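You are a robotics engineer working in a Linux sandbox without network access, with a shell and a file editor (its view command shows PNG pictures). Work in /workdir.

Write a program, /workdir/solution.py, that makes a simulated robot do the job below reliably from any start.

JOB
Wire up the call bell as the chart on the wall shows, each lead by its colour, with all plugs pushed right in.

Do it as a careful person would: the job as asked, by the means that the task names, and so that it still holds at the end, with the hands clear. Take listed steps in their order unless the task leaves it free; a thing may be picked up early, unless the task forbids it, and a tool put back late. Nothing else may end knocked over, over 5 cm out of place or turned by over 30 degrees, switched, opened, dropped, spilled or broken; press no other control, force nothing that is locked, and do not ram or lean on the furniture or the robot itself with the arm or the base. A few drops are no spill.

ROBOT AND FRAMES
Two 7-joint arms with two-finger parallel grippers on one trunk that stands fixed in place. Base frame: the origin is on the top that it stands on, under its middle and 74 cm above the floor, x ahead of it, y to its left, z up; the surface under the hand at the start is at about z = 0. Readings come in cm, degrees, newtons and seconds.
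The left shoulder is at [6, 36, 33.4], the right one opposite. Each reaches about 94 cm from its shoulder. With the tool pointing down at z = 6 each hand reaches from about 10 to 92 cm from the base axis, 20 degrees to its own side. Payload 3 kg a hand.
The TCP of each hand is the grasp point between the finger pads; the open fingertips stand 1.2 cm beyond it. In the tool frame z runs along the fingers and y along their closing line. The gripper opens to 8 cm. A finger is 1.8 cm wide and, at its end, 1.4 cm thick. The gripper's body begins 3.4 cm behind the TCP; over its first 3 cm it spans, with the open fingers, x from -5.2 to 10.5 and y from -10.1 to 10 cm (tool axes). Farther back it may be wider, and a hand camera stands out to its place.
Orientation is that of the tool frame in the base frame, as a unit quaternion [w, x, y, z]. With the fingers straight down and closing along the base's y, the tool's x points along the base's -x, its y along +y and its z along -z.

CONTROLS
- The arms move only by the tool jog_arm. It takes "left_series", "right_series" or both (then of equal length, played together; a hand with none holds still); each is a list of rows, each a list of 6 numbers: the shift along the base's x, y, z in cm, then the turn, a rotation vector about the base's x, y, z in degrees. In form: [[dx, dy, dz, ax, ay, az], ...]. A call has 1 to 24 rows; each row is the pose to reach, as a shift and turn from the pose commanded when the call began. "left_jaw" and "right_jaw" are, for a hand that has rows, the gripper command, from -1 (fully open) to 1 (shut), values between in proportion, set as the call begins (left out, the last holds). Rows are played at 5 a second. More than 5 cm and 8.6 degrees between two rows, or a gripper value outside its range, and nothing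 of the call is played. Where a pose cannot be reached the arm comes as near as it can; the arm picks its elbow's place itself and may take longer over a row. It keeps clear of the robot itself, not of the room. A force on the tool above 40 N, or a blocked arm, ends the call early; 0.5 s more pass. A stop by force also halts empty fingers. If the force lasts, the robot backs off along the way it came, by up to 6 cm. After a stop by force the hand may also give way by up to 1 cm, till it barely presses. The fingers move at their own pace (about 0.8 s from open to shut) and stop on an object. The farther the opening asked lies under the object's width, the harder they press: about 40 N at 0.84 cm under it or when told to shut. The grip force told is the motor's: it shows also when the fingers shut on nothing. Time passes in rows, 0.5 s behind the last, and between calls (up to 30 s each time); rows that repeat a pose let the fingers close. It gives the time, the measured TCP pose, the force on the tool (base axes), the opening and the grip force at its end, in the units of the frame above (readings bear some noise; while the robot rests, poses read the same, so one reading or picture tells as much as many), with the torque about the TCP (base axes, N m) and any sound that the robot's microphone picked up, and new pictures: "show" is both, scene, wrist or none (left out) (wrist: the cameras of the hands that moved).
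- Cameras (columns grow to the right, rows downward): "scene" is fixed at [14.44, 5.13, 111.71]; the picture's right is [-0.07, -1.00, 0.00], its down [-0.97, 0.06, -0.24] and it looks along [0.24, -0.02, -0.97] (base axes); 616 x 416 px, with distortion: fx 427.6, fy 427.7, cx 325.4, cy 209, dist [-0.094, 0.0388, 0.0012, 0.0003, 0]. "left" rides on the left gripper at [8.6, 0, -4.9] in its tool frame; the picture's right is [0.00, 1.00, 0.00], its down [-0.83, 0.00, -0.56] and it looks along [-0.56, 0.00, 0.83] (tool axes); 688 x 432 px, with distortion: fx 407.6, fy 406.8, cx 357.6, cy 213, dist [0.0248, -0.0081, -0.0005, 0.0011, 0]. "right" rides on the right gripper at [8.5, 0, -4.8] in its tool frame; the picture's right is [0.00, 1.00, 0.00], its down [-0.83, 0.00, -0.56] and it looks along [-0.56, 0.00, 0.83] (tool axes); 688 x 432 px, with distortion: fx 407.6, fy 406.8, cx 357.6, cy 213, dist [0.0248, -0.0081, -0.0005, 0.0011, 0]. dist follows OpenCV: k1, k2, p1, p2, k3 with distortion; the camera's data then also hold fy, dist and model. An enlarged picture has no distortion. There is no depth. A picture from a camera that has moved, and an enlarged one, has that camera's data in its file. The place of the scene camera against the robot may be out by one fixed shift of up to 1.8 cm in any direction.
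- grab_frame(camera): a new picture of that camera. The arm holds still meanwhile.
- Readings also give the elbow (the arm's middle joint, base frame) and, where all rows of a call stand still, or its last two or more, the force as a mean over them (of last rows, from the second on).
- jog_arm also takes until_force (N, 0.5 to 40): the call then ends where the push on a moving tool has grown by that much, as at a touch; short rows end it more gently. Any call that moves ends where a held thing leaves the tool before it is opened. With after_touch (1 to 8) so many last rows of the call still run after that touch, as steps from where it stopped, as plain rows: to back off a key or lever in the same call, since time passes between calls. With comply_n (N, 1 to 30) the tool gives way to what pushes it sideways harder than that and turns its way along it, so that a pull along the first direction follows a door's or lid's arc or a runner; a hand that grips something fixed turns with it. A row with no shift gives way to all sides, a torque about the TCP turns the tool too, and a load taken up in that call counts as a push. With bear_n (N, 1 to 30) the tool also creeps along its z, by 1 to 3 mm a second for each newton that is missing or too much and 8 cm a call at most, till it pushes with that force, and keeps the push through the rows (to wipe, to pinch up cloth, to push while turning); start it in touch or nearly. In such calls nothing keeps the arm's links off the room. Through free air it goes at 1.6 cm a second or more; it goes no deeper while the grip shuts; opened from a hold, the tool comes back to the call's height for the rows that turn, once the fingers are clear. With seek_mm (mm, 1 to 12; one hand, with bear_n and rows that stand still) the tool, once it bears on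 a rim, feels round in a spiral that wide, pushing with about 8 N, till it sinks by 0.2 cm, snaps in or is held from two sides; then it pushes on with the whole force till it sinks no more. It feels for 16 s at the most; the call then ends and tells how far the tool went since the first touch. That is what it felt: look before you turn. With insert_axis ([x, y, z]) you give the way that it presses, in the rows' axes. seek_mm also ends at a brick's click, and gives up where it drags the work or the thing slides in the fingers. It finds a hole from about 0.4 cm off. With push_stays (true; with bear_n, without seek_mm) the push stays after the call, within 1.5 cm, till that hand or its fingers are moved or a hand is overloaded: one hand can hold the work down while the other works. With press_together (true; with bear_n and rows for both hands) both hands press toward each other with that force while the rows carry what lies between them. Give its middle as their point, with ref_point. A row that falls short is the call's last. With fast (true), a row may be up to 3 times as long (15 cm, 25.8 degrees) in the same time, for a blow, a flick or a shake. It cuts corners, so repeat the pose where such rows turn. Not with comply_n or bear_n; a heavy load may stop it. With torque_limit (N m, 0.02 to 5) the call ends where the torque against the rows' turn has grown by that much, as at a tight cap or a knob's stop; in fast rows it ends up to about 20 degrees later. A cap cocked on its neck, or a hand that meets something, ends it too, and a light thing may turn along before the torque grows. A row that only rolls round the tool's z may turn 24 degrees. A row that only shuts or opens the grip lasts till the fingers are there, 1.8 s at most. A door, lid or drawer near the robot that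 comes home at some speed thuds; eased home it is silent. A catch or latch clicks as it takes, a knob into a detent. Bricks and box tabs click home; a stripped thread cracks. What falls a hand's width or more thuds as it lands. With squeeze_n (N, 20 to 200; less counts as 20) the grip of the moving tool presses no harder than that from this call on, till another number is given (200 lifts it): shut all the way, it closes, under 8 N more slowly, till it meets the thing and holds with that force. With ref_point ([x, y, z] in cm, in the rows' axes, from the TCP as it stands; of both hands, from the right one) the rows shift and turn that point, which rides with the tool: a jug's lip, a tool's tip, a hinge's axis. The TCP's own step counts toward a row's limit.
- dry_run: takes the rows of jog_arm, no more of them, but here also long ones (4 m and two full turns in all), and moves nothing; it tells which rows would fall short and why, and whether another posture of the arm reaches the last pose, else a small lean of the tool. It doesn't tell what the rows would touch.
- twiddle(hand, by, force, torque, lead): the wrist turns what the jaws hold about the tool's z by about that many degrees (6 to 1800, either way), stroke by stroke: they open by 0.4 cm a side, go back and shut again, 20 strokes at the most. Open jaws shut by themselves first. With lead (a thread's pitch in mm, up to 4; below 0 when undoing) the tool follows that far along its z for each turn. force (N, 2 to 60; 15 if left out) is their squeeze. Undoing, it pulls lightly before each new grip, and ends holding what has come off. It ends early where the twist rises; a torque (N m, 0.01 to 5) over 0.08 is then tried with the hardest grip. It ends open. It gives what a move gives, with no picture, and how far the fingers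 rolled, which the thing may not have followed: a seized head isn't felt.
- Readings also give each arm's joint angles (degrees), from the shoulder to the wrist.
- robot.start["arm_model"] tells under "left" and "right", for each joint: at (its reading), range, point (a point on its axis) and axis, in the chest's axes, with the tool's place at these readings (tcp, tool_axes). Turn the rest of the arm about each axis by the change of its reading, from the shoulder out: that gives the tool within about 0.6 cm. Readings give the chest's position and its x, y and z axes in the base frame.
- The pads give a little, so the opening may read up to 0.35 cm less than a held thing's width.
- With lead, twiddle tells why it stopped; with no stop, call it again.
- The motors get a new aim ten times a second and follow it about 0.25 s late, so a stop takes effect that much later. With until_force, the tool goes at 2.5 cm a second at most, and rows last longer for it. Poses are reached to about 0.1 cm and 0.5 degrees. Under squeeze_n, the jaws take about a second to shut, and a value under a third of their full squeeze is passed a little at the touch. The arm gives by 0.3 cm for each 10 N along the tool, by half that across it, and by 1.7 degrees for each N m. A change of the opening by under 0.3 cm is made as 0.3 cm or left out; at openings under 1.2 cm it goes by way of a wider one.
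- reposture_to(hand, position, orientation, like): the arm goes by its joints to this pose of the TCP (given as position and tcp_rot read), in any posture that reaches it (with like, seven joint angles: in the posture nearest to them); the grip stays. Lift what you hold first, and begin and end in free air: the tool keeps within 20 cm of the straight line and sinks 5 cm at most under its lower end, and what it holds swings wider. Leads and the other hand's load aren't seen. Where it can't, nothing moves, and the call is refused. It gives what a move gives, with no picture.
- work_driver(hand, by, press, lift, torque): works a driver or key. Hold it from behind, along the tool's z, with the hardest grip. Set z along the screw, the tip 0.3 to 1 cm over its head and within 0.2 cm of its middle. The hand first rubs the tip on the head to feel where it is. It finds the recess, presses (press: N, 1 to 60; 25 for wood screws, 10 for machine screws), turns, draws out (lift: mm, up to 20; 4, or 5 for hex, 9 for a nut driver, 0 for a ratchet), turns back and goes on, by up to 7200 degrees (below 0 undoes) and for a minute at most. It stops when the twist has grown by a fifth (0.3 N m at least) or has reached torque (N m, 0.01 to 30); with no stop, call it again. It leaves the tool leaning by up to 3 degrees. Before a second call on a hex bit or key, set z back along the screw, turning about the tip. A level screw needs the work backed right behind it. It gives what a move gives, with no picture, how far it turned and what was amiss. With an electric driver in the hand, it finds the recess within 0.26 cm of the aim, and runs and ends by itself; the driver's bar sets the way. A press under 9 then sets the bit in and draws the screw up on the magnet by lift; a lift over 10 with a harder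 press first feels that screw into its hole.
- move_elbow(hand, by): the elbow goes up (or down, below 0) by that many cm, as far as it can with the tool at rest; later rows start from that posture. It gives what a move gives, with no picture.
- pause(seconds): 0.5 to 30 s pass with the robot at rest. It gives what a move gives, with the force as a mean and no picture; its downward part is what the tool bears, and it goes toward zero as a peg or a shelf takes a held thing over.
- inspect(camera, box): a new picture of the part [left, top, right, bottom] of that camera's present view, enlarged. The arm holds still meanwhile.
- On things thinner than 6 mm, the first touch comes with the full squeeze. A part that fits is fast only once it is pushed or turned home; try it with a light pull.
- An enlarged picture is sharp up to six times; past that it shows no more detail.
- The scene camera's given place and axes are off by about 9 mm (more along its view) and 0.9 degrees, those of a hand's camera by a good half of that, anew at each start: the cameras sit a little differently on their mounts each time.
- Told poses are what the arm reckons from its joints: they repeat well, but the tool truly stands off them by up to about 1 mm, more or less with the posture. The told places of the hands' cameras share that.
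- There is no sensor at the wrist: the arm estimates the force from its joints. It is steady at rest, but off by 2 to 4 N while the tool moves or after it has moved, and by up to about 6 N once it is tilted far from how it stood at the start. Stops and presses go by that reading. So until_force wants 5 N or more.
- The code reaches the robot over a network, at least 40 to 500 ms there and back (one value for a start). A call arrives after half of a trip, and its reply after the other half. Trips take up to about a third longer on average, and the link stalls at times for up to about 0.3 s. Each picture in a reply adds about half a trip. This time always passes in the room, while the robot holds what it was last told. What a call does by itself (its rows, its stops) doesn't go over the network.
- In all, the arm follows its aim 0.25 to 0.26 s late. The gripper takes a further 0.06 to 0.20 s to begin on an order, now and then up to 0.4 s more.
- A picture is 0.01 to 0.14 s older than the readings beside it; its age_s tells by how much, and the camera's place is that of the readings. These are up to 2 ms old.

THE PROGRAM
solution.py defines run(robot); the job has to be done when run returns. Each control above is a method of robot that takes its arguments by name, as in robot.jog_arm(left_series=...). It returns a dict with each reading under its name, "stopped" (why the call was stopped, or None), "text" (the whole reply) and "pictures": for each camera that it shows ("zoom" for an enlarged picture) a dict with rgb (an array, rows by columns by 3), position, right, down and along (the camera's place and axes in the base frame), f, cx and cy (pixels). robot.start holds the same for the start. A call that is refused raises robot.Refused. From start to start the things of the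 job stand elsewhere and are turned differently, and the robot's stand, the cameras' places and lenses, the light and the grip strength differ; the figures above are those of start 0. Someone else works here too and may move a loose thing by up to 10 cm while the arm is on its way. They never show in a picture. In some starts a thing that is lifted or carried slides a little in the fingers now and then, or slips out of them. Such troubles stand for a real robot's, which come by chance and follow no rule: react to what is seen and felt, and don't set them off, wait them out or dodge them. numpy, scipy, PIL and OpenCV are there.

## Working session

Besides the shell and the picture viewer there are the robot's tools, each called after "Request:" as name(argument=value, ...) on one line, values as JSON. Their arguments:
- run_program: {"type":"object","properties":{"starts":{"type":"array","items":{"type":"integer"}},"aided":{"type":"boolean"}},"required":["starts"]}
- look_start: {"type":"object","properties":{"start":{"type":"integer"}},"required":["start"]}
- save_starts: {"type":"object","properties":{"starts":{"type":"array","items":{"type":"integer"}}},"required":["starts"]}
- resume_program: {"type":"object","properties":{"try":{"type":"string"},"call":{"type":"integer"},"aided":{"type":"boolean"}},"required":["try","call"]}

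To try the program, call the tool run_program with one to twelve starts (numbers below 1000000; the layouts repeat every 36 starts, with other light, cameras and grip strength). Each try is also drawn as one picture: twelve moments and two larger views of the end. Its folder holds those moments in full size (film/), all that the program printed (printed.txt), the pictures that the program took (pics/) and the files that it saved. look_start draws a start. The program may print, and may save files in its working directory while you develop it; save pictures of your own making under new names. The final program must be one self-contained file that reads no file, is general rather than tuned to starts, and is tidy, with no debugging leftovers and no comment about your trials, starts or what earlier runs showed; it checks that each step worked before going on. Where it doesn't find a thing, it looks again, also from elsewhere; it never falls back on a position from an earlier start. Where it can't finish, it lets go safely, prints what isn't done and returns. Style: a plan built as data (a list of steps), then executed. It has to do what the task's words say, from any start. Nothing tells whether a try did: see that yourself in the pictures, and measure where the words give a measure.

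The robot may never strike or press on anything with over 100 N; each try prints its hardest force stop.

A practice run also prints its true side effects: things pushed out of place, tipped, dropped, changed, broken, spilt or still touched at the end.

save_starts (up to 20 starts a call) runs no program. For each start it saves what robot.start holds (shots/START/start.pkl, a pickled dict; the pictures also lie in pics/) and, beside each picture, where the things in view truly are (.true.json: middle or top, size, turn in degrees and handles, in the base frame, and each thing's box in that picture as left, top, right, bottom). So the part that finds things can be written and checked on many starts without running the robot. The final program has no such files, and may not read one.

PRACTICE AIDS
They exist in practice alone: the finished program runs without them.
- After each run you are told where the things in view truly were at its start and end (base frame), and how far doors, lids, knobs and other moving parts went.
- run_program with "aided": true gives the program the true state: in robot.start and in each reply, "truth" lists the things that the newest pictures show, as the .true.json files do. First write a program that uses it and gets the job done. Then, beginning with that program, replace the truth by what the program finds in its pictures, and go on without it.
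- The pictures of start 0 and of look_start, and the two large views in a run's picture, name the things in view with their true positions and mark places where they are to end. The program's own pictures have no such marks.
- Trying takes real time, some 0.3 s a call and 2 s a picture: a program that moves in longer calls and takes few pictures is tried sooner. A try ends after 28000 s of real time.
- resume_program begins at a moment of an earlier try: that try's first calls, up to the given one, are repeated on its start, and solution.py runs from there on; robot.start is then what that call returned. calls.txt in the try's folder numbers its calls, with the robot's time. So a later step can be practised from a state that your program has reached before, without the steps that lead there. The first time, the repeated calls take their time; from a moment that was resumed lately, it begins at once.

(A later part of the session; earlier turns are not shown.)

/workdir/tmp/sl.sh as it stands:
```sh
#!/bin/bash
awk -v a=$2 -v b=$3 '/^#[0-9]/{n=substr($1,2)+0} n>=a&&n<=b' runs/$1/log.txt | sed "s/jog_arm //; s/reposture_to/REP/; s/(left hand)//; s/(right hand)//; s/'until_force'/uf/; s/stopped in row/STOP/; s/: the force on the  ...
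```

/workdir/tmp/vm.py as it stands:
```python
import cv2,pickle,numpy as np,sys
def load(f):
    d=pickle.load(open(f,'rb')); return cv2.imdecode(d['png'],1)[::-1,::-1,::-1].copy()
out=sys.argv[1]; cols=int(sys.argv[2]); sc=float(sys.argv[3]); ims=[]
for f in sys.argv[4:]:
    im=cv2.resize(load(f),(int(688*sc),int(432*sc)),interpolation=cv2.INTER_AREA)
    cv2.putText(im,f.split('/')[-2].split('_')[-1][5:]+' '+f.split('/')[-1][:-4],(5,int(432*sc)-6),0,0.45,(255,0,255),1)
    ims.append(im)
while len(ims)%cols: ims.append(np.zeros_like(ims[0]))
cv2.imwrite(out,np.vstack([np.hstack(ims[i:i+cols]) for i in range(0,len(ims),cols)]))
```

View /workdir/tmp/m1.png

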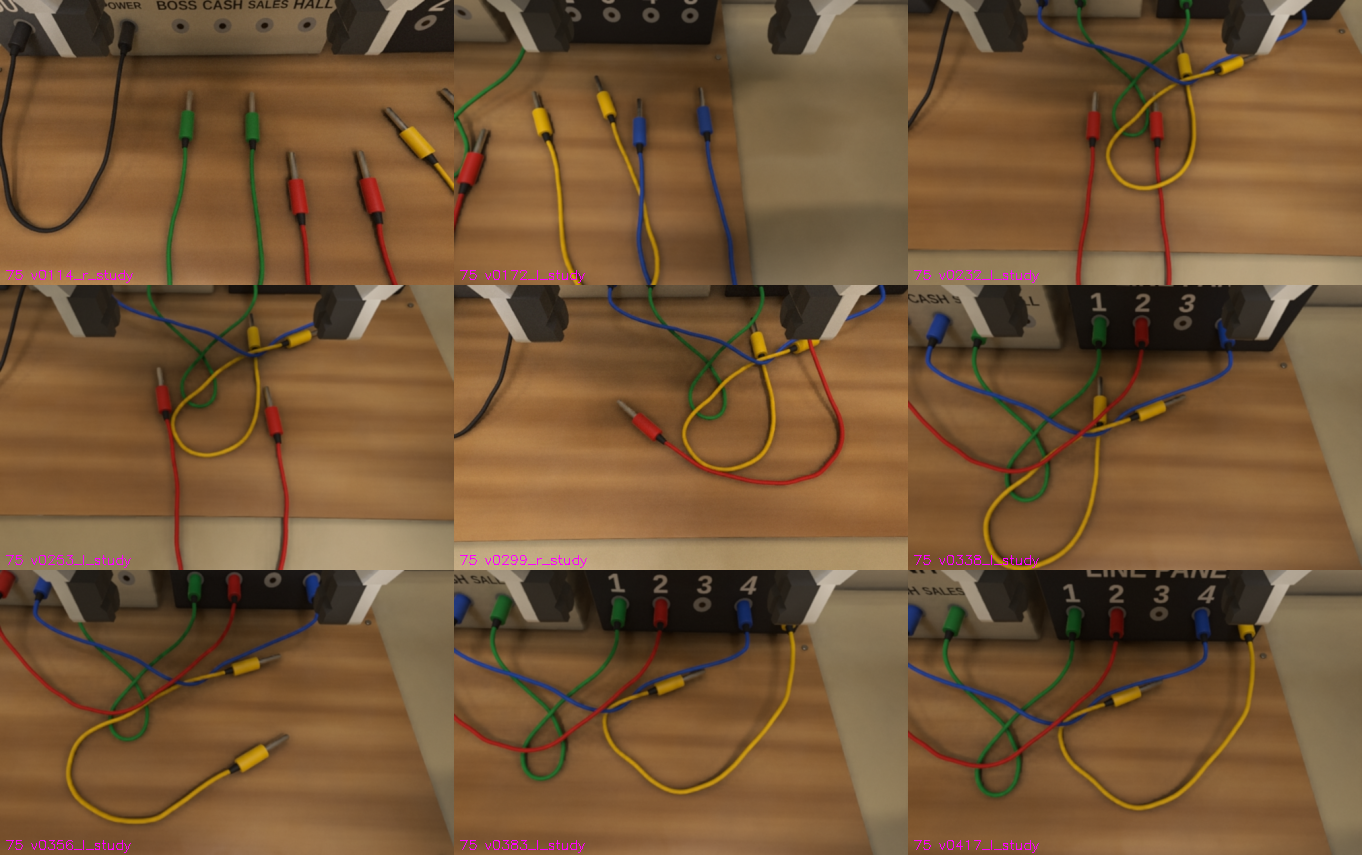

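View /workdir/tmp/m2.png

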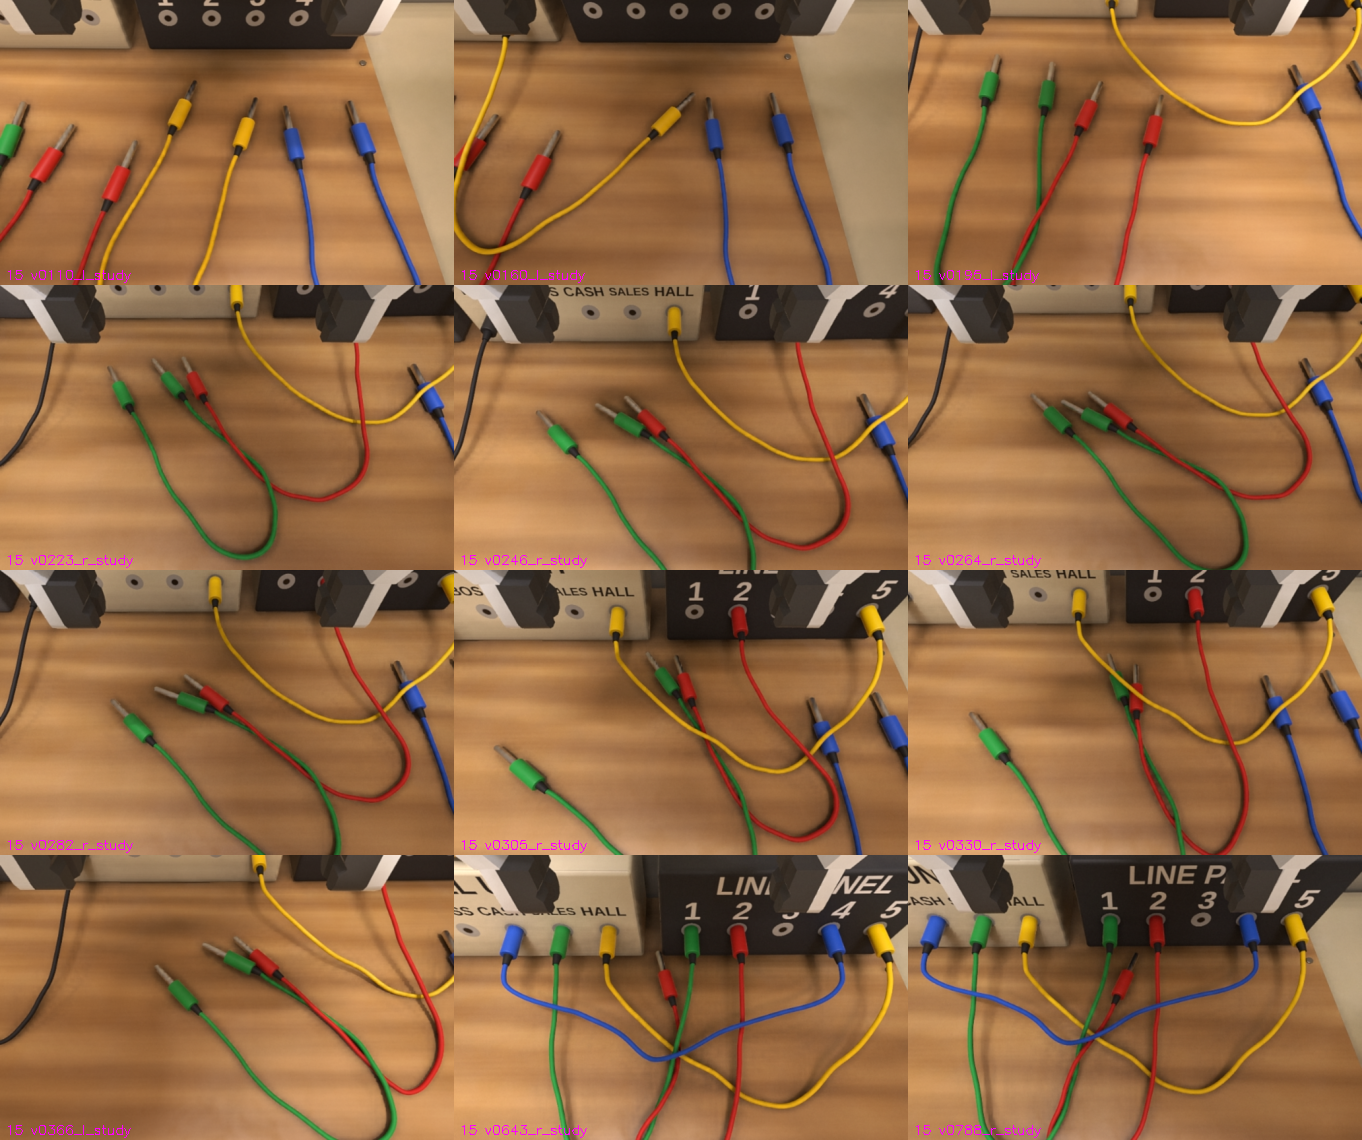

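```bash
cd /workdir && tmp/sl.sh 020_start15 649 712 | grep -v "REP\|grab_frame\|dry_run" | cut -c1-200 | head -60; echo; tmp/sl.sh 020_start74 357 364
```

```text
#649 picture right study
   plug red [47.9 -4.9  1.3] 13 to 14 push 19.8 None out [-0. -0.  0.] cable 14 []
   moving lever 10 skew 28 crowd 1.9 awk 7.0 snag 3.8 [47.9 -4.9  1.3] -> [33.4  3.7  1.3] 73 trouble 0.1 cost 45.8
#651 right 3 {'right': 0.42500000000000004} -> p=[35.68,-4.58,12.39] F=[-2.6,0.2,2.5] o=2.34 q=[85,9,-40,144,25,39,34]  
#652 right 5 {uf: 8.0} -> p=[35.64,-4.59,6.44] F=[-1.1,-0.9,2.2] o=2.34 q=[80,20,-32,142,39,34,23]  
#653 right 11 {uf: 8.0} -> p=[34.72,-4.39,2.01] F=[-0.2,-1.2,1.0] o=2.34 q=[76,26,-25,141,48,30,17]  
#654 right 3 {'right': 1.0} -> p=[34.73,-4.4,2.02] F=[0.3,-1.4,1.1] o=0.31 q=[76,26,-25,141,48,30,17]  
#655 right 10 {uf: 10.0} -> p=[34.38,-4.21,2.48] F=[2.9,-3.3,2.2] o=0.31 q=[78,26,-26,141,49,30,19]  STOP 2 
#656 right 3 {uf: 16.0} -> p=[34.43,-4.2,2.44] F=[1.3,-2.3,3.1] o=0.31 q=[78,26,-26,141,48,30,18]  
#657 right 3 {'right': 0.4} -> p=[34.33,-4.21,2.34] F=[-1.5,-1.0,2.0] o=2.42 q=[78,26,-26,141,48,30,18]  
#658 right 4 {uf: 10.0} -> p=[35.3,-4.42,6.78] F=[-0.4,0.3,0.5] o=2.42 q=[80,19,-32,143,38,34,25]  
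#659 right 8 {uf: 10.0,'right': 0.4} -> p=[35.3,-4.45,21.0] F=[-0.7,-0.2,0.4] o=2.42 q=[82,-7,-38,144,7,49,49]  
#661 right 3 {'right': -1.0} -> p=[40.17,-5.0,19.43] F=[-2.8,1.1,1.8] o=7.96 q=[80,1,-39,139,8,47,35]  
#662 picture right study
#664 right 3 {'right': -1.0} -> p=[46.98,-11.23,18.77] F=[-1.4,-0.4,1.9] o=7.96 q=[84,2,-52,141,3,38,-81]  
#665 picture right study
#667 right 3 {'right': -1.0} -> p=[47.02,1.14,18.73] F=[-0.6,-2.3,-0.6] o=7.96 q=[-5,18,48,125,-20,44,-194]  
#668 picture right study
   plug red [47.6 -5.7  1.2] 10 to 14 push 15.9 None out [-0. -0.  0.] cable 14 []
   moving lever 9 skew 0 crowd 2.0 awk 4.9 snag 3.7 [47.6 -5.7  1.2] -> [39.7  1.1  1.3] 43 trouble 17.7 cost 59.5
#670 right 3 {'right': 0.625} -> p=[36.08,-5.34,12.48] F=[-1.7,0.2,1.3] o=1.48 q=[82,6,-37,147,28,34,48]  
#671 right 5 {uf: 8.0} -> p=[36.04,-5.31,6.44] F=[-1.2,-0.5,2.8] o=1.48 q=[80,19,-32,144,46,30,34]  
#672 right 12 {uf: 8.0} -> p=[35.21,-4.91,2.04] F=[-1.8,0.9,1.0] o=1.48 q=[75,26,-25,142,56,27,27]  
#673 right 3 {'right': 1.0} -> p=[35.22,-4.9,2.05] F=[-1.2,0.8,1.0] o=0.31 q=[75,26,-25,142,56,27,27]  
#674 right 8 {uf: 10.0} -> p=[35.02,-4.5,2.62] F=[3.7,-1.8,2.0] o=0.31 q=[76,25,-25,142,55,27,28]  STOP 2 
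#675 right 3 {uf: 16.0} -> p=[35.03,-4.66,2.43] F=[2.7,-2.1,1.7] o=0.31 q=[76,25,-25,142,54,28,29]  
#676 right 3 {'right': 0.4} -> p=[35.08,-4.66,2.46] F=[-1.6,-1.5,1.0] o=2.42 q=[76,25,-25,142,54,28,29]  
#677 right 4 {uf: 10.0} -> p=[35.66,-5.18,6.73] F=[-1.8,0.0,1.4] o=2.42 q=[79,18,-31,145,44,31,36]  
#678 right 8 {uf: 10.0,'right': 0.4} -> p=[35.5,-5.27,20.94] F=[-1.7,-1.2,0.5] o=2.42 q=[82,-10,-40,147,7,45,65]  
#680 right 3 {'right': -1.0} -> p=[39.98,-5.77,19.46] F=[-3.1,-1.6,1.0] o=8.0 q=[82,-1,-42,140,7,46,36]  
#681 picture right study
#683 right 3 {'right': -1.0} -> p=[46.75,-11.85,18.75] F=[-2.2,-1.2,1.0] o=8.0 q=[72,1,-41,142,1,38,-80]  
#684 picture right study
#686 right 3 {'right': -1.0} -> p=[46.79,0.42,18.73] F=[-1.2,-1.0,0.8] o=8.0 q=[-6,17,48,126,-19,44,-195]  
#687 picture right study
   plug red [47.4 -7.9  1.3] -6 to 14 push 12.0 ('right',-0.0) out [-4.8  0.5  0. ] cable 14 []
   moving lever 9 skew 0 crowd 0.1 awk 4.9 snag 0.3 [47.4 -7.9  1.3] -> [ 33.1 -16.6   1.3] -66 trouble 0.0 cost 56.9
#692 left 3 {'left': 0.625} -> p=[36.22,-5.09,12.38] F=[-0.2,-1.3,-0.9] o=1.52 q=[84,21,-31,126,21,49,8]  
#693 left 5 {uf: 8.0} -> p=[36.15,-5.07,6.4] F=[0.2,-1.2,0.7] o=1.52 q=[80,28,-26,126,26,43,4]  
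#694 left 12 {uf: 8.0} -> p=[35.34,-4.59,2.03] F=[1.1,-0.2,-0.2] o=1.52 q=[79,34,-24,126,31,38,1]  
#695 left 3 {'left': 1.0} -> p=[35.34,-4.59,2.04] F=[1.4,-0.4,-0.3] o=0.31 q=[79,34,-24,126,31,38,1]  
#696 left 10 {uf: 10.0} -> p=[34.77,-5.45,2.77] F=[5.4,-1.0,1.8] o=0.31 q=[80,33,-24,126,31,38,3]  STOP 2 
#697 left 3 {uf: 16.0} -> p=[34.93,-5.09,2.6] F=[3.8,-1.5,0.6] o=0.31 q=[80,33,-24,126,31,38,2]  
#698 left 3 {'left': 0.4} -> p=[34.83,-5.08,2.49] F=[0.7,-0.6,-0.5] o=2.42 q=[80,33,-24,126,30,38,2]  
#699 left 4 {uf: 10.0} -> p=[35.61,-5.48,6.93] F=[0.3,-1.1,-0.7] o=2.42 q=[81,28,-27,126,26,43,6]  
#700 left 8 {uf: 10.0,'left': 0.4} -> p=[35.62,-5.44,21.07] F=[1.9,-2.0,-0.4] o=2.42 q=[84,10,-31,125,11,58,16]  
#705 right 3 {'right': -1.0} -> p=[39.77,-8.62,19.5] F=[-1.2,-0.4,1.4] o=8.0 q=[77,-4,-40,144,3,46,36]  
#706 picture right study
#708 right 3 {'right': -1.0} -> p=[46.58,-14.71,18.72] F=[-2.2,0.1,2.3] o=8.0 q=[84,-3,-56,145,-4,37,-80]  
#709 picture right study
#711 right 3 {'right': -1.0} -> p=[46.58,-2.36,18.72] F=[-1.0,-2.0,0.2] o=8.0 q=[-23,19,63,130,-25,43,-193]  
#712 picture right study
   plug red [47.3 -8.6  1.3] -7 to 14 push 15.9 ('right',-0.0) out [-5.   0.6  0. ] cable 14 []
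   moving NONE 0
   moving lever 8 skew 28 crowd 5.4 awk 5.8 snag 4.1 [47.3 -8.6  1.3] -> [36.3  0.3  1.3] 53 trouble 1.2 cost 41.7

#357 picture right study
   plug black [50.  14.5  1.3] 52 to 20 push 0.0 None out [-0. -0.  0.] cable 15 []
   moving lever 1 skew -52 crowd 0.0 awk 7.2 snag 0.0 [50.  14.5  1.3] -> [44.5 12.8  1.3] -19 trouble 0.0 cost 10.2
#358 REP right 0 {} -> p=[47.35,6.63,18.73] F=[0.8,0.0,-1.3] o=7.97 q=[70,20,-25,117,12,45,-52] DEV 4 
#359 REP right 0 {} -> p=[44.73,11.13,12.16] F=[-0.3,-1.6,1.3] o=7.97 q=[85,30,-33,121,-16,25,83] DEV 1 
#360 right 3 {'right': 0.025000000000000022} -> p=[44.73,11.12,12.18] F=[-0.8,-1.7,-0.2] o=3.86 q=[85,30,-33,121,-16,25,83]  
#361 right 4 {uf: 8.0} -> p=[44.68,11.08,6.18] F=[-1.2,-0.6,-0.6] o=3.86 q=[83,38,-30,120,-14,19,84]  
#362 right 12 {uf: 8.0} -> p=[46.26,10.84,2.68] F=[0.6,1.9,-0.6] o=3.86 q=[80,44,-28,117,-13,16,83]  STOP 11 
SETBACK Setback('something lies under the fingers') 
#363 right 4 {uf: 10.0} -> p=[44.44,11.17,6.77] F=[-0.2,-2.5,-0.2] o=3.86 q=[84,37,-30,120,-14,19,84]  
#364 right 8 {uf: 10.0,'right': 0.4} -> p=[44.41,11.17,20.96] F=[0.2,-1.3,0.0] o=2.45 q=[88,19,-35,121,-20,35,82]  
===== wire the black lead
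```

```bash
cd /workdir && cat src/10_geom.py src/30_view.py src/40_hand.py dev/rec.py
```

```text
# ---------------------------------------------------------------- geometry

def turn(axis, degrees):
    return Rotation.from_euler(axis, degrees, degrees=True).as_matrix()


def unit(v):
    v = np.asarray(v, float)
    return v / np.linalg.norm(v, axis=-1, keepdims=True)


def rotvec(matrix):
    return Rotation.from_matrix(matrix).as_rotvec(degrees=True)


def rotmat(vector):
    return Rotation.from_rotvec(vector, degrees=True).as_matrix()


def heading(direction):
    return np.degrees(np.arctan2(direction[1], direction[0]))


def attitude(yaw=0.0, tilt=0.0):
    """Tool axes with the fingers down, leaning forward by tilt, then turned by yaw."""
    return turn("z", yaw) @ turn("y", -tilt) @ np.diag([-1.0, 1.0, -1.0])


class Pose:
    def __init__(self, p, R):
        self.p, self.R = np.array(p, float), np.array(R, float)

    def shifted(self, by):
        return Pose(self.p + by, self.R)

    def towards(self, other, share):
        return Pose(self.p + (other.p - self.p) * share, rotmat(rotvec(other.R @ self.R.T) * share) @ self.R)

    def gap(self, other):
        return np.linalg.norm(other.p - self.p), np.linalg.norm(rotvec(other.R @ self.R.T))


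def camera_pose(target, distance, yaw, tilt):
    """Tool pose that aims the hand's camera at target."""
    R = attitude(yaw, tilt)
    return Pose(np.asarray(target, float) - R @ (distance * CAMERA_AXIS + CAMERA_PLACE), R)


# ---------------------------------------------------------------- pictures

class View:
    """A picture with its camera. mount corrects the camera's told place: shift (cm), then turn (degrees)."""

    def __init__(self, picture, mount=np.zeros(6)):
        self.picture = picture
        self.rgb = picture["rgb"].astype(np.float32)
        u, _, v = np.linalg.svd(np.array([picture["right"], picture["down"], picture["along"]], float))
        self.told = np.array(picture["position"], float), u @ v
        self.focal = np.array([picture["f"], picture.get("fy", picture["f"])], float)
        self.centre = np.array([picture["cx"], picture["cy"]], float)
        self.dist = np.array(picture.get("dist", np.zeros(5)), float)
        self.remount(mount)

    def remount(self, mount):
        place, axes = self.told
        self.eye, self.axes = place + mount[:3] @ axes, rotmat(mount[3:]) @ axes
        return self

    def project(self, points):
        local = (np.asarray(points, float) - self.eye) @ self.axes.T
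        depth = np.maximum(local[..., 2], 1e-3)
        x, y = np.clip(local[..., 0] / depth, -1.6, 1.6), np.clip(local[..., 1] / depth, -1.6, 1.6)
        k1, k2, p1, p2, k3 = self.dist
        r2 = x * x + y * y
        radial = 1 + r2 * (k1 + r2 * (k2 + r2 * k3))
        bent = np.stack([x * radial + 2 * p1 * x * y + p2 * (r2 + 2 * x * x),
                         y * radial + p1 * (r2 + 2 * y * y) + 2 * p2 * x * y], -1)
        return bent * self.focal + self.centre

    def rays(self, pixels):
        flat = (np.asarray(pixels, float).reshape(-1, 1, 2) - self.centre) / self.focal
        flat = cv2.undistortPoints(flat, np.eye(3), self.dist).reshape(-1, 2)
        return unit(np.c_[flat, np.ones(len(flat))] @ self.axes)

    def shows(self, points, margin=4):
        pixels = self.project(points)
        return ((pixels > margin) & (pixels < np.array(self.rgb.shape[1::-1]) - 1 - margin)).all(-1)

    def colours(self, pixels):
        pixels = np.asarray(pixels, np.float32)
        return cv2.remap(self.rgb, pixels[..., 0], pixels[..., 1], cv2.INTER_LINEAR, borderMode=cv2.BORDER_REPLICATE)

    def flatten(self, corner, across, down, size, scale):
        """The picture laid on a plane at scale pixels a cm, each pixel's place, and where the camera sees it."""
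        u, v = np.meshgrid(np.arange(int(size[0] * scale)) / scale, np.arange(int(size[1] * scale)) / scale)
        points = np.asarray(corner, float) + u[..., None] * across + v[..., None] * down
        return self.colours(self.project(points)), points, self.shows(points, 1)


# ---------------------------------------------------------------- hands

class Setback(Exception):
    """A step did not work; it may work when tried afresh."""


class Blocked(Setback):
    """A step cannot work as things lie now."""


class Hand:
    def __init__(self, rig, side):
        self.rig, self.side, self.sign = rig, side, 1 if side == "left" else -1
        self.arm = Linkage(rig.robot.start, side)
        self.mount = np.zeros(6)
        self.rest = min(self.arm.postures(Pose([28, 35 * self.sign, 60], attitude())), key=lambda q: abs(q[0]) + abs(q[2]))
        self.waypoints = [q for x, y, z in WAYPOINTS for q in self.arm.postures(Pose([x, y * self.sign, z], attitude()))[::3]]
        self.trail = []
        self.aim = self.pose

    @property
    def other(self):
        return self.rig.hands["right" if self.side == "left" else "left"]

    def reading(self, name):
        return np.array(self.rig.state[f"{self.side}_{name}"], float)

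    @property
    def pose(self):
        return Pose(self.reading("position"), Rotation.from_quat(np.roll(self.reading("tcp_rot"), -1)).as_matrix())

    @property
    def joints(self):
        return self.reading("joint angles")

    def look(self, around=None, width=None):
        """A new picture; enlarged so that it spans width cm about the point around, if that is given."""
        if around is None:
            reply = self.rig.call("grab_frame", camera=self.side)
        else:
            view = self.expected_view()
            size = np.array(view.rgb.shape[1::-1], float)
            half = size / 2 * np.clip(width * view.focal[0] / np.linalg.norm(around - view.eye) / size[0], 1 / 6, 1)
            middle = np.clip(view.project(around), half, size - half)
            box = [int(round(v)) for v in np.r_[middle - half, middle + half]]
            reply = self.rig.call("inspect", camera=self.side, box=box)
        return View(next(iter(reply["pictures"].values())), self.mount)

    def expected_view(self):
        """The camera as it stands now, without taking a picture."""
        start = self.rig.robot.start
        then = Pose(start[f"{self.side}_position"],
                    Rotation.from_quat(np.roll(start[f"{self.side}_tcp_rot"], -1)).as_matrix())
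        picture, now = dict(start["pictures"][self.side]), self.pose
        moved = now.R @ then.R.T
        picture["position"] = now.p + moved @ (picture["position"] - then.p)
        for name in ("right", "down", "along"):
            picture[name] = moved @ picture[name]
        return View(picture, self.mount)

    def can_jog(self, *poses):
        """Whether the arm keeps off its limits, the other arm and the room on a straight way through poses."""
        track, beside = self.arm.follow(self.joints, poses), self.other.joints
        least = np.minimum(-LEEWAY, self.margins([self.joints], beside, low=True) - 2)
        return track is not None and (self.margins(track, beside, low=True) > least).all()

    def jog(self, *poses, step=3.0, opening=None, settle=2, **options):
        """Straight moves through poses. Returns the reply of the last call."""
        if poses and not self.can_jog(*poses):
            raise Setback(f"the {self.side} arm has no room for its next move")
        rows, here = [], self.aim
        for goal in poses:
            shift, angle = here.gap(goal)
            count = int(max(shift / step, angle / 6)) + 1
            rows += [here.towards(goal, i / count) for i in range(1, count + 1)]
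            here = goal
        rows += [here] * settle
        if opening is not None:
            options[f"{self.side}_jaw"] = float(np.clip(1 - opening / 4, -1, 1))
        for first in range(0, len(rows), 24):
            part = rows[first:first + 24]
            series = [[*map(float, row.p - self.aim.p), *map(float, rotvec(row.R @ self.aim.R.T))] for row in part]
            reply = self.rig.call("jog_arm", **{f"{self.side}_series": series}, **options)
            self.aim = self.pose if reply["stopped"] or {"bear_n", "comply_n"} & set(options) else part[-1]
            if reply["stopped"]:
                break
        return reply

    def move(self, *poses, **options):
        """A jog that has to arrive."""
        for _ in range(2):
            reply = self.jog(*poses, **options)
            shift, angle = self.pose.gap(poses[-1])
            if reply["stopped"] or shift > 2.5 or angle > 6 or np.linalg.norm(self.reading("force")) > 12:
                break
            if shift < 0.3 and angle < 1.5:
                return
            self.aim, poses = self.pose, poses[-1:]
        raise Setback(f"the {self.side} hand did not get to its place ({reply['stopped'] or 'out of reach'})")

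    def relax(self):
        """Takes back as much as the arm has given under the force on the tool."""
        self.jog(self.aim.shifted(ARM_GIVE * self.reading("force")))
        self.aim = self.pose

    def set_jaws(self, opening):
        return self.jog(opening=opening, settle=3)

    def holds(self, least):
        """Whether the fingers are shut on something at least that thick, and no thicker than a plug."""
        return least < self.reading("opening") < 2 * BODY_RADIUS + 0.25

    def margins(self, track, beside, low=False):
        """How far a run of postures keeps off the joint limits, the other arm in posture beside, and the room."""
        others, margins = self.other.arm.balls(beside), []
        for q in track:
            balls = self.arm.balls(q)
            gaps = np.r_[separation(balls, others) - 2, self.rig.room.clearances(balls[:LINK_BALLS] if low else balls)]
            margins.append(np.r_[self.arm.slack(q) - 3, 6 * gaps])
        return np.min(margins, axis=0)

    def room_for(self, track, low=False):
        """How comfortable a run of postures is while the other arm rests: above 0 it is safe."""
        return self.margins(track, self.other.rest, low).min()

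    def best_posture(self, first, then=(), low=False):
        """A comfortable posture at first, for jogging on through then: its comfort and itself, or None."""
        def merit(comfort, q):
            return min(comfort, 20) - 0.03 * np.abs(q - self.joints).max() - 0.05 * abs(q[0] - ELBOW_INWARD)

        best = (-np.inf, -np.inf, None)
        starts = [(self.room_for([q], low), q) for q in self.arm.postures(first)]
        for comfort, q in sorted(starts, key=lambda start: -merit(*start)):
            if comfort > 0 and merit(comfort, q) > best[0]:
                track = self.arm.follow(q, then)
                comfort = self.room_for(track, low) if track else -np.inf
                if comfort > 0 and merit(comfort, q) > best[0]:
                    best = (merit(comfort, q), comfort, q)
        return best[1:]

    def route(self, q):
        """The shortest safe run of postures that ends at q, or None."""
        now, beside = self.joints, self.other.joints
        least = np.minimum(0.0, np.minimum(self.margins([now], beside), self.margins([self.rest], self.other.rest)) - 2)

        def safe(*ends):
            return all((self.margins([posture], beside) > least).all()
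                       for posture in np.linspace(*ends, int(np.abs(ends[1] - ends[0]).max() / 4) + 2)[1:])

        if safe(now, q):
            return [q]
        vias = self.arm.postures(self.pose)[::2] + self.waypoints + self.trail[-6:]
        nodes = [now, q] + [via for via in vias if safe(via, via)]
        lengths = cdist(nodes, nodes) + 40
        queue, reached = [(0.0, 0.0, (0, 0))], set()
        while queue:
            _, length, path = heappop(queue)
            if path[-1] not in reached and (path[-1] == 0 or safe(nodes[path[-2]], nodes[path[-1]])):
                if path[-1] == 1:
                    return [nodes[i] for i in path[2:]]
                reached.add(path[-1])
                for i, step in enumerate(lengths[path[-1]]):
                    heappush(queue, (length + step + lengths[i, 1], length + step, path + (i,)))
        return None

    def travel(self, q):
        """Through free air to the posture q, by the joints."""
        route = self.route(q)
        if route is None:
            raise Setback(f"the {self.side} arm has no free way")
        for posture in route:
            pose = self.arm.chain(posture)[0]
            quat = np.roll(Rotation.from_matrix(pose.R).as_quat(), 1)
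            self.trail.append(self.joints)
            reply = self.rig.call("reposture_to", hand=self.side, position=pose.p.tolist(),
                                  orientation=quat.tolist(), like=posture.tolist())
            self.aim = self.pose if reply["stopped"] else pose
            if reply["stopped"]:
                raise Setback(f"the {self.side} arm was stopped ({reply['stopped']})")

    def swing(self, goal, q=None, opening=8.0):
        """Through free air to goal, with the other arm out of the way."""
        if q is None:
            q = self.best_posture(goal)[1]
        if q is None:
            raise Setback(f"the {self.side} arm has no posture for {np.round(goal.p)}")
        self.other.park()
        self.travel(q)
        self.move(goal, opening=opening)

    def park(self):
        if np.abs(self.joints - self.rest).max() > 10:
            self.travel(self.rest)


class Rig:
    """The robot with its latest readings; snapped is set whenever a plug is heard to snap in."""

    def __init__(self, robot):
        self.robot, self.state, self.room, self.snapped = robot, robot.start, Room(), False
        self.hands = {side: Hand(self, side) for side in ("left", "right")}

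    def call(self, name, **arguments):
        try:
            reply = getattr(self.robot, name)(**arguments)
        except self.robot.Refused as why:
            raise Setback(f"{name} was refused: {why}")
        if "left_position" in reply:
            self.state = reply
        self.snapped |= "snap" in reply["text"]
        return reply


# ---- development recorder
import pickle, os, sys, time, traceback
PATIENCE = 2400.0
_N = [0]
_LOG = open('log.txt', 'a', buffering=1)
def note(*a): print(*a, file=_LOG)
_call = Rig.call
def _logged(self, name, **k):
    r = _call(self, name, **k)
    _N[0] += 1
    h = k.get('hand') or k.get('camera') or ('left' if 'left_series' in k else 'right')
    if h not in ('left', 'right'): h = 'left'
    if name not in ('grab_frame', 'inspect'):
        ex = {a: b for a, b in k.items() if not a.endswith('series') and a not in ('hand', 'position', 'orientation', 'like')}
        note(f"#{_N[0]} t={r.get('time')} {name} {h} {len(k.get(h + '_series', []))} {ex} -> p={r.get(h + '_position')} F={r.get(h + '_force')} o={r.get(h + '_opening')} g={r.get(h + '_grip_force')} q={np.round(r.get(h + '_joint angles', [0])).astype(int).tolist()}",
              ('DEV %.0f' % np.abs(np.array(k['like']) - r[h + '_joint angles']).max()) if 'like' in k else '', (r.get('stopped') or '')[:110])
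        extra = [l for l in r['text'].split('\n') if not l.startswith(('time', 'left_', 'right_', 'chest', 'head', 'stops so far')) and 'joints allow' not in l]
        extra = [l for l in extra if not l.startswith(('stopped in', 'hardest press'))]
        if extra: note('     ', extra)
    for c, p in (r.get('pictures') or {}).items():
        f = sys._getframe(1); tags = []
        while f and len(tags) < 5:
            tags.append(f.f_code.co_name); f = f.f_back
        tag = [t for t in tags if t not in ('look', 'glance', '<listcomp>', '<genexpr>')][0]
        q = dict(p); q['png'] = cv2.imencode('.png', p['rgb'])[1]; del q['rgb']
        q['state'] = {a: b for a, b in r.items() if a != 'pictures'}; q['side'] = h
        q['mount'] = self.hands[h].mount.copy(); q['room'] = (self.room.origin, self.room.yaw)
        pickle.dump(q, open(f'v{_N[0]:04d}_{h[0]}_{tag}.pkl', 'wb'))
        note(f"#{_N[0]} picture {h} {tag}")
        if tag in ('peek', 'take'):
            hp = self.hands[h].pose
            T = [t for t in r.get('truth', []) if 'plug' in t['name']]
            if T:
                t = min(T, key=lambda t: np.linalg.norm(t['centre'] - hp.p - (4 * hp.R[:, 2] if tag == 'take' else 0)))
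                M = hp.R @ attitude(0, PUSH_TILT).T
                note('   truth', t['name'], t['centre'], t['yaw'] + 90, t['tilt'], 'INHAND' if tag == 'peek' else '', np.round((t['centre'] - hp.p) @ M + BODY_HOLD + [4 - t['size'][2] / 2, 0, 0], 2) if tag == 'peek' else '')
    return r
Rig.call = _logged
def keep(job, spots):
    P = lambda p: (p.colour, p.shoulder, p.axis)
    pickle.dump(dict(plug=P(spots[0].plug), clutter=spots[0].clutter.astype(np.float16), cable=spots[0].cable,
                     spots=[(P(s.plug), job.sockets.index(s.socket)) for s in spots], found=[P(p) for p in spots[0].scene.plugs],
                     sockets=[vars(s) for s in job.sockets], loose=[P(p) for p in job.loose], room=(job.room.origin, job.room.yaw),
                     mounts=[h.mount for h in job.hands]), open(f's{_N[0]:04d}.pk', 'wb'))
def peek(hand):
    hand.look(hand.pose.p - 0.6 * UP, 6)
def finale(job):
    print('done', sum(s.done for s in job.sockets), 'calls', _N[0], 'cpu', round(time.process_time()))
```

```bash
cd /workdir && cat > tmp/cr.py <<'EOF'
import re,sys,glob,collections
stat=collections.defaultdict(list)
for d in sorted(sum([glob.glob(g) for g in sys.argv[1:]],[])):
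    L=open(d+'/log.txt').read().split('\n'); order=[]; info={}; cur=None
    for l in L:
        m=re.match(r'\s+plug (\w+) \[\s*(\S+)\s+(\S+)\s+\S+\s*\] (\S+) to (\S+) push.*?cable \d+ (.*)',l)
        if m:
            c=m[1]; cur=c
            if c not in info: order.append(c); info[c]=dict(m=0,x=None,seq=[])
            info[c]['seq'].append((float(m[3]),int(m[5]),m[6]))
        if l.startswith('   moving lever') and cur: info[cur]['m']+=1
    out=[]
    for c in order:
        s=info[c]['seq']; last=s[-1][1]
        firsts=[e for e in s if e[1]!=last]; secs=[e for e in s if e[1]==last]
        x='?'
        if firsts:
            f=firsts[-1]; i=s.index(f); sec=s[i+1] if i+1<len(s) else None
            if sec: x='X' if (sec[0]-f[1])*(last-f[1])<0 else '-'
        out.append(f"{c[:3]}{x}{info[c]['m']}"); stat[c,x].append(info[c]['m'])
    done=re.findall(r'done (\d+) calls',open(d+'/printed.txt').read())
    n=int(d.split('start')[1]); print(d[5:],n%36,' '.join(out),done)
for k in sorted(stat): print(k,len(stat[k]),round(sum(stat[k])/len(stat[k]),1))
EOF
python tmp/cr.py 'runs/013*' 'runs/017*' 'runs/020*'
```

```text
013_start0 0 red-0 yel-4 greX2 bluX0 bla-1 ['10']
013_start14 14 red-0 greX2 blu-1 yel-8 bla-1 ['10']
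013_start19 19 red-0 blu-0 yel-0 bla-1 greX2 ['10']
013_start2 2 red-0 bluX0 yel-0 greX1 bla-0 ['9']
013_start21 21 red-0 blu-0 yel-2 greX0 blaX4 ['10']
013_start23 23 red-0 blu-0 yel-0 gre-2 bla-0 ['10']
013_start25 25 red-0 greX1 bluX2 yel-3 bla-1 ['10']
013_start28 28 red-0 blu-5 yel-2 greX1 bla?4 ['8']
013_start29 29 greX0 red-3 bluX0 yel-2 blaX1 ['10']
013_start4 4 yel-1 red-4 bla-0 greX2 bluX1 ['10']
013_start5 5 red-0 greX1 bluX0 yel-14 blaX1 ['9']
013_start6 6 yel-0 red-1 greX1 blu-2 bla-1 ['10']
017_start36 0 red-0 yel-2 greX2 blaX2 bluX4 ['10']
017_start38 2 bla-0 red-0 bluX0 yel-0 greX6 ['10']
017_start39 3 bla-0 yel-6 red-3 greX2 blu-5 ['9']
017_start41 5 red-0 greX1 blaX1 bluX0 yel-0 ['10']
017_start50 14 bla-1 red-0 greX2 blu-1 yel-2 ['10']
017_start53 17 red-0 yel-1 bla-3 greX1 bluX4 ['10']
017_start56 20 bla-0 red-0 greX0 bluX0 yel-1 ['10']
017_start57 21 red-0 blu-0 yel-3 greX1 blaX1 ['10']
017_start60 24 yel-0 red-0 greX2 bla-1 bluX1 ['10']
017_start61 25 red-0 greX1 bla-0 bluX0 yel-0 ['10']
017_start64 28 bla-1 red-0 blu-2 yel-2 greX2 ['10']
017_start65 29 greX0 blaX2 red-3 bluX0 yel-1 ['9']
020_start101 29 blaX4 greX1 red-0 bluX0 yel-1 ['10']
020_start15 15 bla-0 yel-1 red-16 gre-3 bluX4 ['9']
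020_start16 16 bla-0 yel-0 red-1 greX0 bluX2 ['10']
020_start18 18 bla-0 gre-2 red-1 bluX0 yel-0 ['10']
020_start22 22 yel-1 red-3 greX0 bla-2 bluX3 ['10']
020_start26 26 blaX3 red-0 greX1 yel-0 bluX2 ['10']
020_start27 27 bla-2 red-6 yel-1 greX1 blu-1 ['10']
020_start32 32 bla-0 red-0 greX1 yel-5 blu-3 ['10']
020_start66 30 bla-1 blu-7 yel-1 gre-1 red-4 ['10']
020_start74 2 greX1 red-9 bla-9 bluX1 ['8']
020_start75 3 bla-0 greX0 bluX0 red-2 yel-1 ['9']
020_start89 17 greX1 bla-0 red-6 yel-3 bluX3 ['10']
('black', '-') 26 1.0
('black', '?') 1 4.0
('black', 'X') 9 2.1
('blue', '-') 13 2.1
('blue', 'X') 23 1.2
('green', '-') 4 2.0
('green', 'X') 32 1.2
('red', '-') 36 1.7
('yellow', '-') 35 1.9
```

```bash
cd /workdir && cat tmp/cm.py tmp/dt.py dev/resume.py; cat src/20_arm.py | sed -n 85,128p
```

```text
exec(open('/workdir/tmp/rp.py').read())
for a in sys.argv[1:]:
    k=0
    if a.endswith('+'): a,k=a[:-1],1
    job,spots,views=replay(a); s=spots[k]; t=time.time()
    print(a,k,np.round(s.plug.shoulder,1),round(heading(s.plug.axis)),'push',round(s.push_grip().crowding,1),'cable',len(s.cable),'trouble',round(s.trouble(s.plug,.1),1))
    c=job.choose_move(s,FREE,1.5) or job.choose_move(s,TIGHT,0)
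    print('     ',c and (c[0].side,np.round(c[2].pose.p,1),np.round(c[3][-1].p,1)),round(time.time()-t,1),'s')
exec(open('/workdir/tmp/rp.py').read())
colour=sys.argv[1]
for f in sys.argv[2:]:
    v=loadv(f); b=BoardMap(v,roomof(f))
    print(os.path.basename(f),'truth',[(np.round(s,1),round(heading(a)),t) for c,s,a,t in vtruth(v) if c==colour and s[0]<49])
    bodies = (cv2.GaussianBlur(b.shares[colour], (0, 0), 0.45 * b.SCALE) > 0.55).astype(np.uint8)
    _, _, stats, middles = cv2.connectedComponentsWithStats(bodies)
    for area, (column, row) in zip(stats[1:, cv2.CC_STAT_AREA] / b.SCALE ** 2, middles[1:].astype(int)):
        p,fit=fit_plug(b.guess(colour, b.points[row, column]), [b]); print('   ',area,np.round(b.points[row,column],1),np.round(p.shoulder,1),round(heading(p.axis)),round(fit,2))


# ---- resume harness
def restore(robot, run, call):
    class Proxy:
        Refused = robot.Refused
        start = pickle.load(open(f'/workdir/shots/{int(run.split("start")[1]) % 36}/start.pkl', 'rb'))
        def __getattr__(self, name): return getattr(robot, name)
    job = Job(Proxy())
    job.rig.call('pause', seconds=0.5)
    import glob; s = pickle.load(open([f for f in sorted(glob.glob(f'/workdir/runs/{run}/s*.pk')) if int(f[-7:-3]) <= call][-1], 'rb'))
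    job.rig.room = Room(*s['room'], 0); job.loose = [Plug(*p) for p in s['loose']]
    for d in s['sockets']:
        k = Socket(d['place']); vars(k).update(d); k.firm = k.filled; job.sockets.append(k)
    for h, m in zip(job.hands, s['mounts']): h.mount = m; h.aim = h.pose
    return job
        lower = wrist - axes[4] * ((wrist - elbow) @ axes[4])
        links = [(shoulder, 9), (0.5 * (shoulder + upper), 7.5), (upper, 7), (elbow + 6 * axes[3], 7),
                 (elbow - 6 * axes[3], 7), (lower, 7), (0.7 * lower + 0.3 * wrist, 7.5),
                 (0.35 * lower + 0.65 * wrist, 10), (wrist + 6 * axes[5], 7), (wrist - 6 * axes[5], 7),
                 (pose.p - 24 * pose.R[:, 2], 5.5), (pose.p - 15 * pose.R[:, 2], 7)]
        hand = np.c_[HAND_BALLS[:, :3] @ pose.R.T + pose.p, HAND_BALLS[:, 3]]
        return np.vstack([[np.r_[centre, radius] for centre, radius in links], hand])


class Room:
    """The booth, placed by its sockets: origin under the middle of their row, x into the wall.

    Until it is measured it is taken to stand square before the robot, with its side walls nearer by doubt.
    """

    def __init__(self, origin=(50.0, 4.0, 0.0), yaw=0.0, doubt=3.0):
        self.origin, self.yaw, self.R, self.doubt = np.array(origin, float), yaw, turn("z", yaw), doubt
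        self.inward, self.left = self.R[:, 0], self.R[:, 1]

    def local(self, points):
        return (np.asarray(points, float) - self.origin) @ self.R

    def world(self, points):
        return np.asarray(points, float) @ self.R.T + self.origin

    def inset(self, points):
        """How far points lie inside the edges of the board; below 0 they are over the bare bench."""
        x, y, _ = self.local(points).T
        return np.min([x - BOARD_FRONT, BOARD_LEFT - y, y - BOARD_RIGHT], axis=0)

    def ground(self, points, margin=0.0):
        return self.origin[2] + BOARD_TOP * (self.inset(points) > -margin)

    def clearances(self, balls):
        """Least distances of the balls from each wall, the bench, the row of boxes and the robot's mast."""
        x, y, z = self.local(balls[:, :3]).T
        boxes = np.hypot(np.maximum(-x, 0), np.maximum(z - BOXES_TOP, 0))
        mast = np.linalg.norm(balls[:, None, :3] - MAST[:, :3], axis=2) - MAST[:, 3]
        gaps = [WALL_BEHIND - x, WALL_LEFT - self.doubt - y, y - WALL_RIGHT - self.doubt, z, boxes, mast.min(1)]
        return (np.array(gaps) - balls[:, 3]).min(1)


def separation(a, b):
    return (np.linalg.norm(a[:, None, :3] - b[None, :, :3], axis=2) - a[:, None, 3] - b[None, :, 3]).min()
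```

```bash
cd /workdir && cat tmp/rp.py; tmp/sl.sh 020_start15 358 366; grep -c "was refused" runs/01[37]*/log.txt runs/020*/log.txt | grep -v ":0"; python tmp/dt.py yellow runs/020_start74/v0502* runs/020_start74/v0507* runs/020_start74/v0512* runs/020_start74/v0517* runs/020_start74/v0485* runs/020_start74/v0047*; python tmp/vm.py tmp/m.png 2 1 runs/020_start74/v0271* runs/020_start74/v0507* runs/020_start15/v0681* runs/020_start15/v0684*
```

```text
# replay helpers
exec(open('/workdir/tmp/ld.py').read())
import re
def note(*a): print(*a)
class FakeRobot:
    class Refused(Exception): pass
    def __init__(s,n): s.start=pickle.load(open(f'/workdir/shots/{n%36}/start.pkl','rb'))
PAIRS = [('blue', 9), ('blue', 3), ('yellow', 10), ('yellow', 5), ('red', 7), ('red', 2), ('green', 6), ('green', 4), ('black', 1), ('black', 0)]
YS=[30.5,19.5,14,9.5,5,0.5,-7.5,-12,-16.5,-21,-25.5]
def layout_job(n,job=None):
    job=job or Job(FakeRobot(n)); sh=5 if n%36 in (4,19,25,29) else 0
    job.sockets=[Socket(np.array([50.5,y+sh,5.1])) for y in YS]; job.rig.room=Room((50.5,2.5+sh,0),0,0)
    for c,k in PAIRS: job.sockets[k].colour=c
    job.loose=[Plug(c,s,a) for c,s,a,_ in truth(n)]
    return job
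def replay(a):
    r,n=a.split(':'); n=int(n); r=glob.glob(f'/workdir/runs/{r}')[0]
    job=Job(FakeRobot(int(re.findall(r'start(\d+)',r)[0])))
    s=pickle.load(open(f'{r}/s{n:04d}.pk','rb'))
    job.rig.room=Room(*s['room'],0); job.loose=[Plug(*p) for p in s['loose']]
    for d in s['sockets']:
        k=Socket(d['place']); vars(k).update(d); job.sockets.append(k)
    fs=[f for f in sorted(glob.glob(r+'/v*_study.pkl')) if int(os.path.basename(f)[1:5])<=n][-3:]
    views=[loadv(f) for f in fs]
    boards=[BoardMap(v,job.room) for v in views]
    pl=[Plug(*p) for p,_ in s['spots']]
    scene=Scene(boards,np.mean([p.middle for p in pl],0),[Plug(*p) for p in s['found']],job.solid()); spots=[]
    for p,(_,k) in zip(pl,s['spots']):
        k=job.sockets[k]; other=next(e for e in job.ends(p.colour) if e is not k)
        spots.append(Spot(scene,p,k,other if spots or other.filled else None,None if other.filled else max([l for l in job.loose if l.colour==p.colour],key=lambda l:np.linalg.norm(l.middle-p.middle))))
    return job,spots,views
#358 REP left 0 {} -> p=[30.51,5.53,19.46] F=[0.3,-0.6,-1.7] o=8.0 q=[65,-11,-16,153,4,44,46] DEV 3 
#359 left 3 {'left': -1.0} -> p=[30.51,5.49,19.46] F=[0.4,-0.6,-1.7] o=8.0 q=[65,-11,-16,153,4,44,46]  
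#360 picture left study
#361 REP left 0 {} -> p=[37.39,-0.71,18.75] F=[0.0,0.2,-1.8] o=8.0 q=[-33,16,82,139,-25,41,-182] DEV 1 
#362 left 3 {'left': -1.0} -> p=[37.38,-0.71,18.74] F=[0.2,0.3,-1.8] o=8.0 q=[-33,16,82,139,-25,41,-182]  
#363 picture left study
SETBACK Setback('REP was refused: it found no way there; nothing moved') 
===== wire the green lead
#364 REP left 0 {} -> p=[30.59,5.44,19.43] F=[0.8,-0.4,-0.6] o=8.0 q=[77,-12,-29,153,0,44,49] DEV 1 
#365 left 3 {'left': -1.0} -> p=[30.61,5.44,19.43] F=[0.7,-0.3,-0.5] o=8.0 q=[77,-12,-29,153,0,44,49]  
#366 picture left study
runs/020_start15/log.txt:1
v0502_r_scan_board.pkl truth [(array([ 33.5, -15.3,   1.3]), -15, 90), (array([ 32.7, -16.6,   1.3]), -7, 90)]
v0507_l_scan_board.pkl truth [(array([ 33.5, -15.3,   1.3]), -15, 90), (array([ 32.7, -16.6,   1.3]), -7, 90)]
    8.26 [ 31.8 -15.7   1.3] [ 33.1 -15.1   1.3] 25 0.57
v0512_r_scan_board.pkl truth [(array([ 33.5, -15.3,   1.3]), -15, 90), (array([ 32.7, -16.6,   1.3]), -7, 90)]
    5.2 [ 31.5 -14.7   1.3] [ 31.7 -14.7   1.3] 87 0.6
v0517_l_scan_board.pkl truth [(array([ 33.5, -15.3,   1.3]), -15, 90), (array([ 32.7, -16.6,   1.3]), -7, 90)]
    8.4 [ 31.8 -15.6   1.3] [ 32.  -16.9   1.3] -82 0.57
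v0485_l_scan_board.pkl truth [(array([ 33.5, -15.3,   1.3]), -15, 90), (array([ 32.7, -16.6,   1.3]), -7, 90)]
    9.07 [ 31.8 -15.7   1.3] [ 33.1 -15.1   1.3] 23 0.56
v0047_l_scan_board.pkl truth [(array([33.4, -6.8,  1.3]), -1, 90), (array([ 33.3, -13.5,   1.3]), -1, 90)]
    3.91 [32.1 -6.8  1.3] [33.4 -6.9  1.3] -1 0.92
    3.7 [ 32.  -13.5   1.3] [ 33.4 -13.5   1.3] 0 0.95
```

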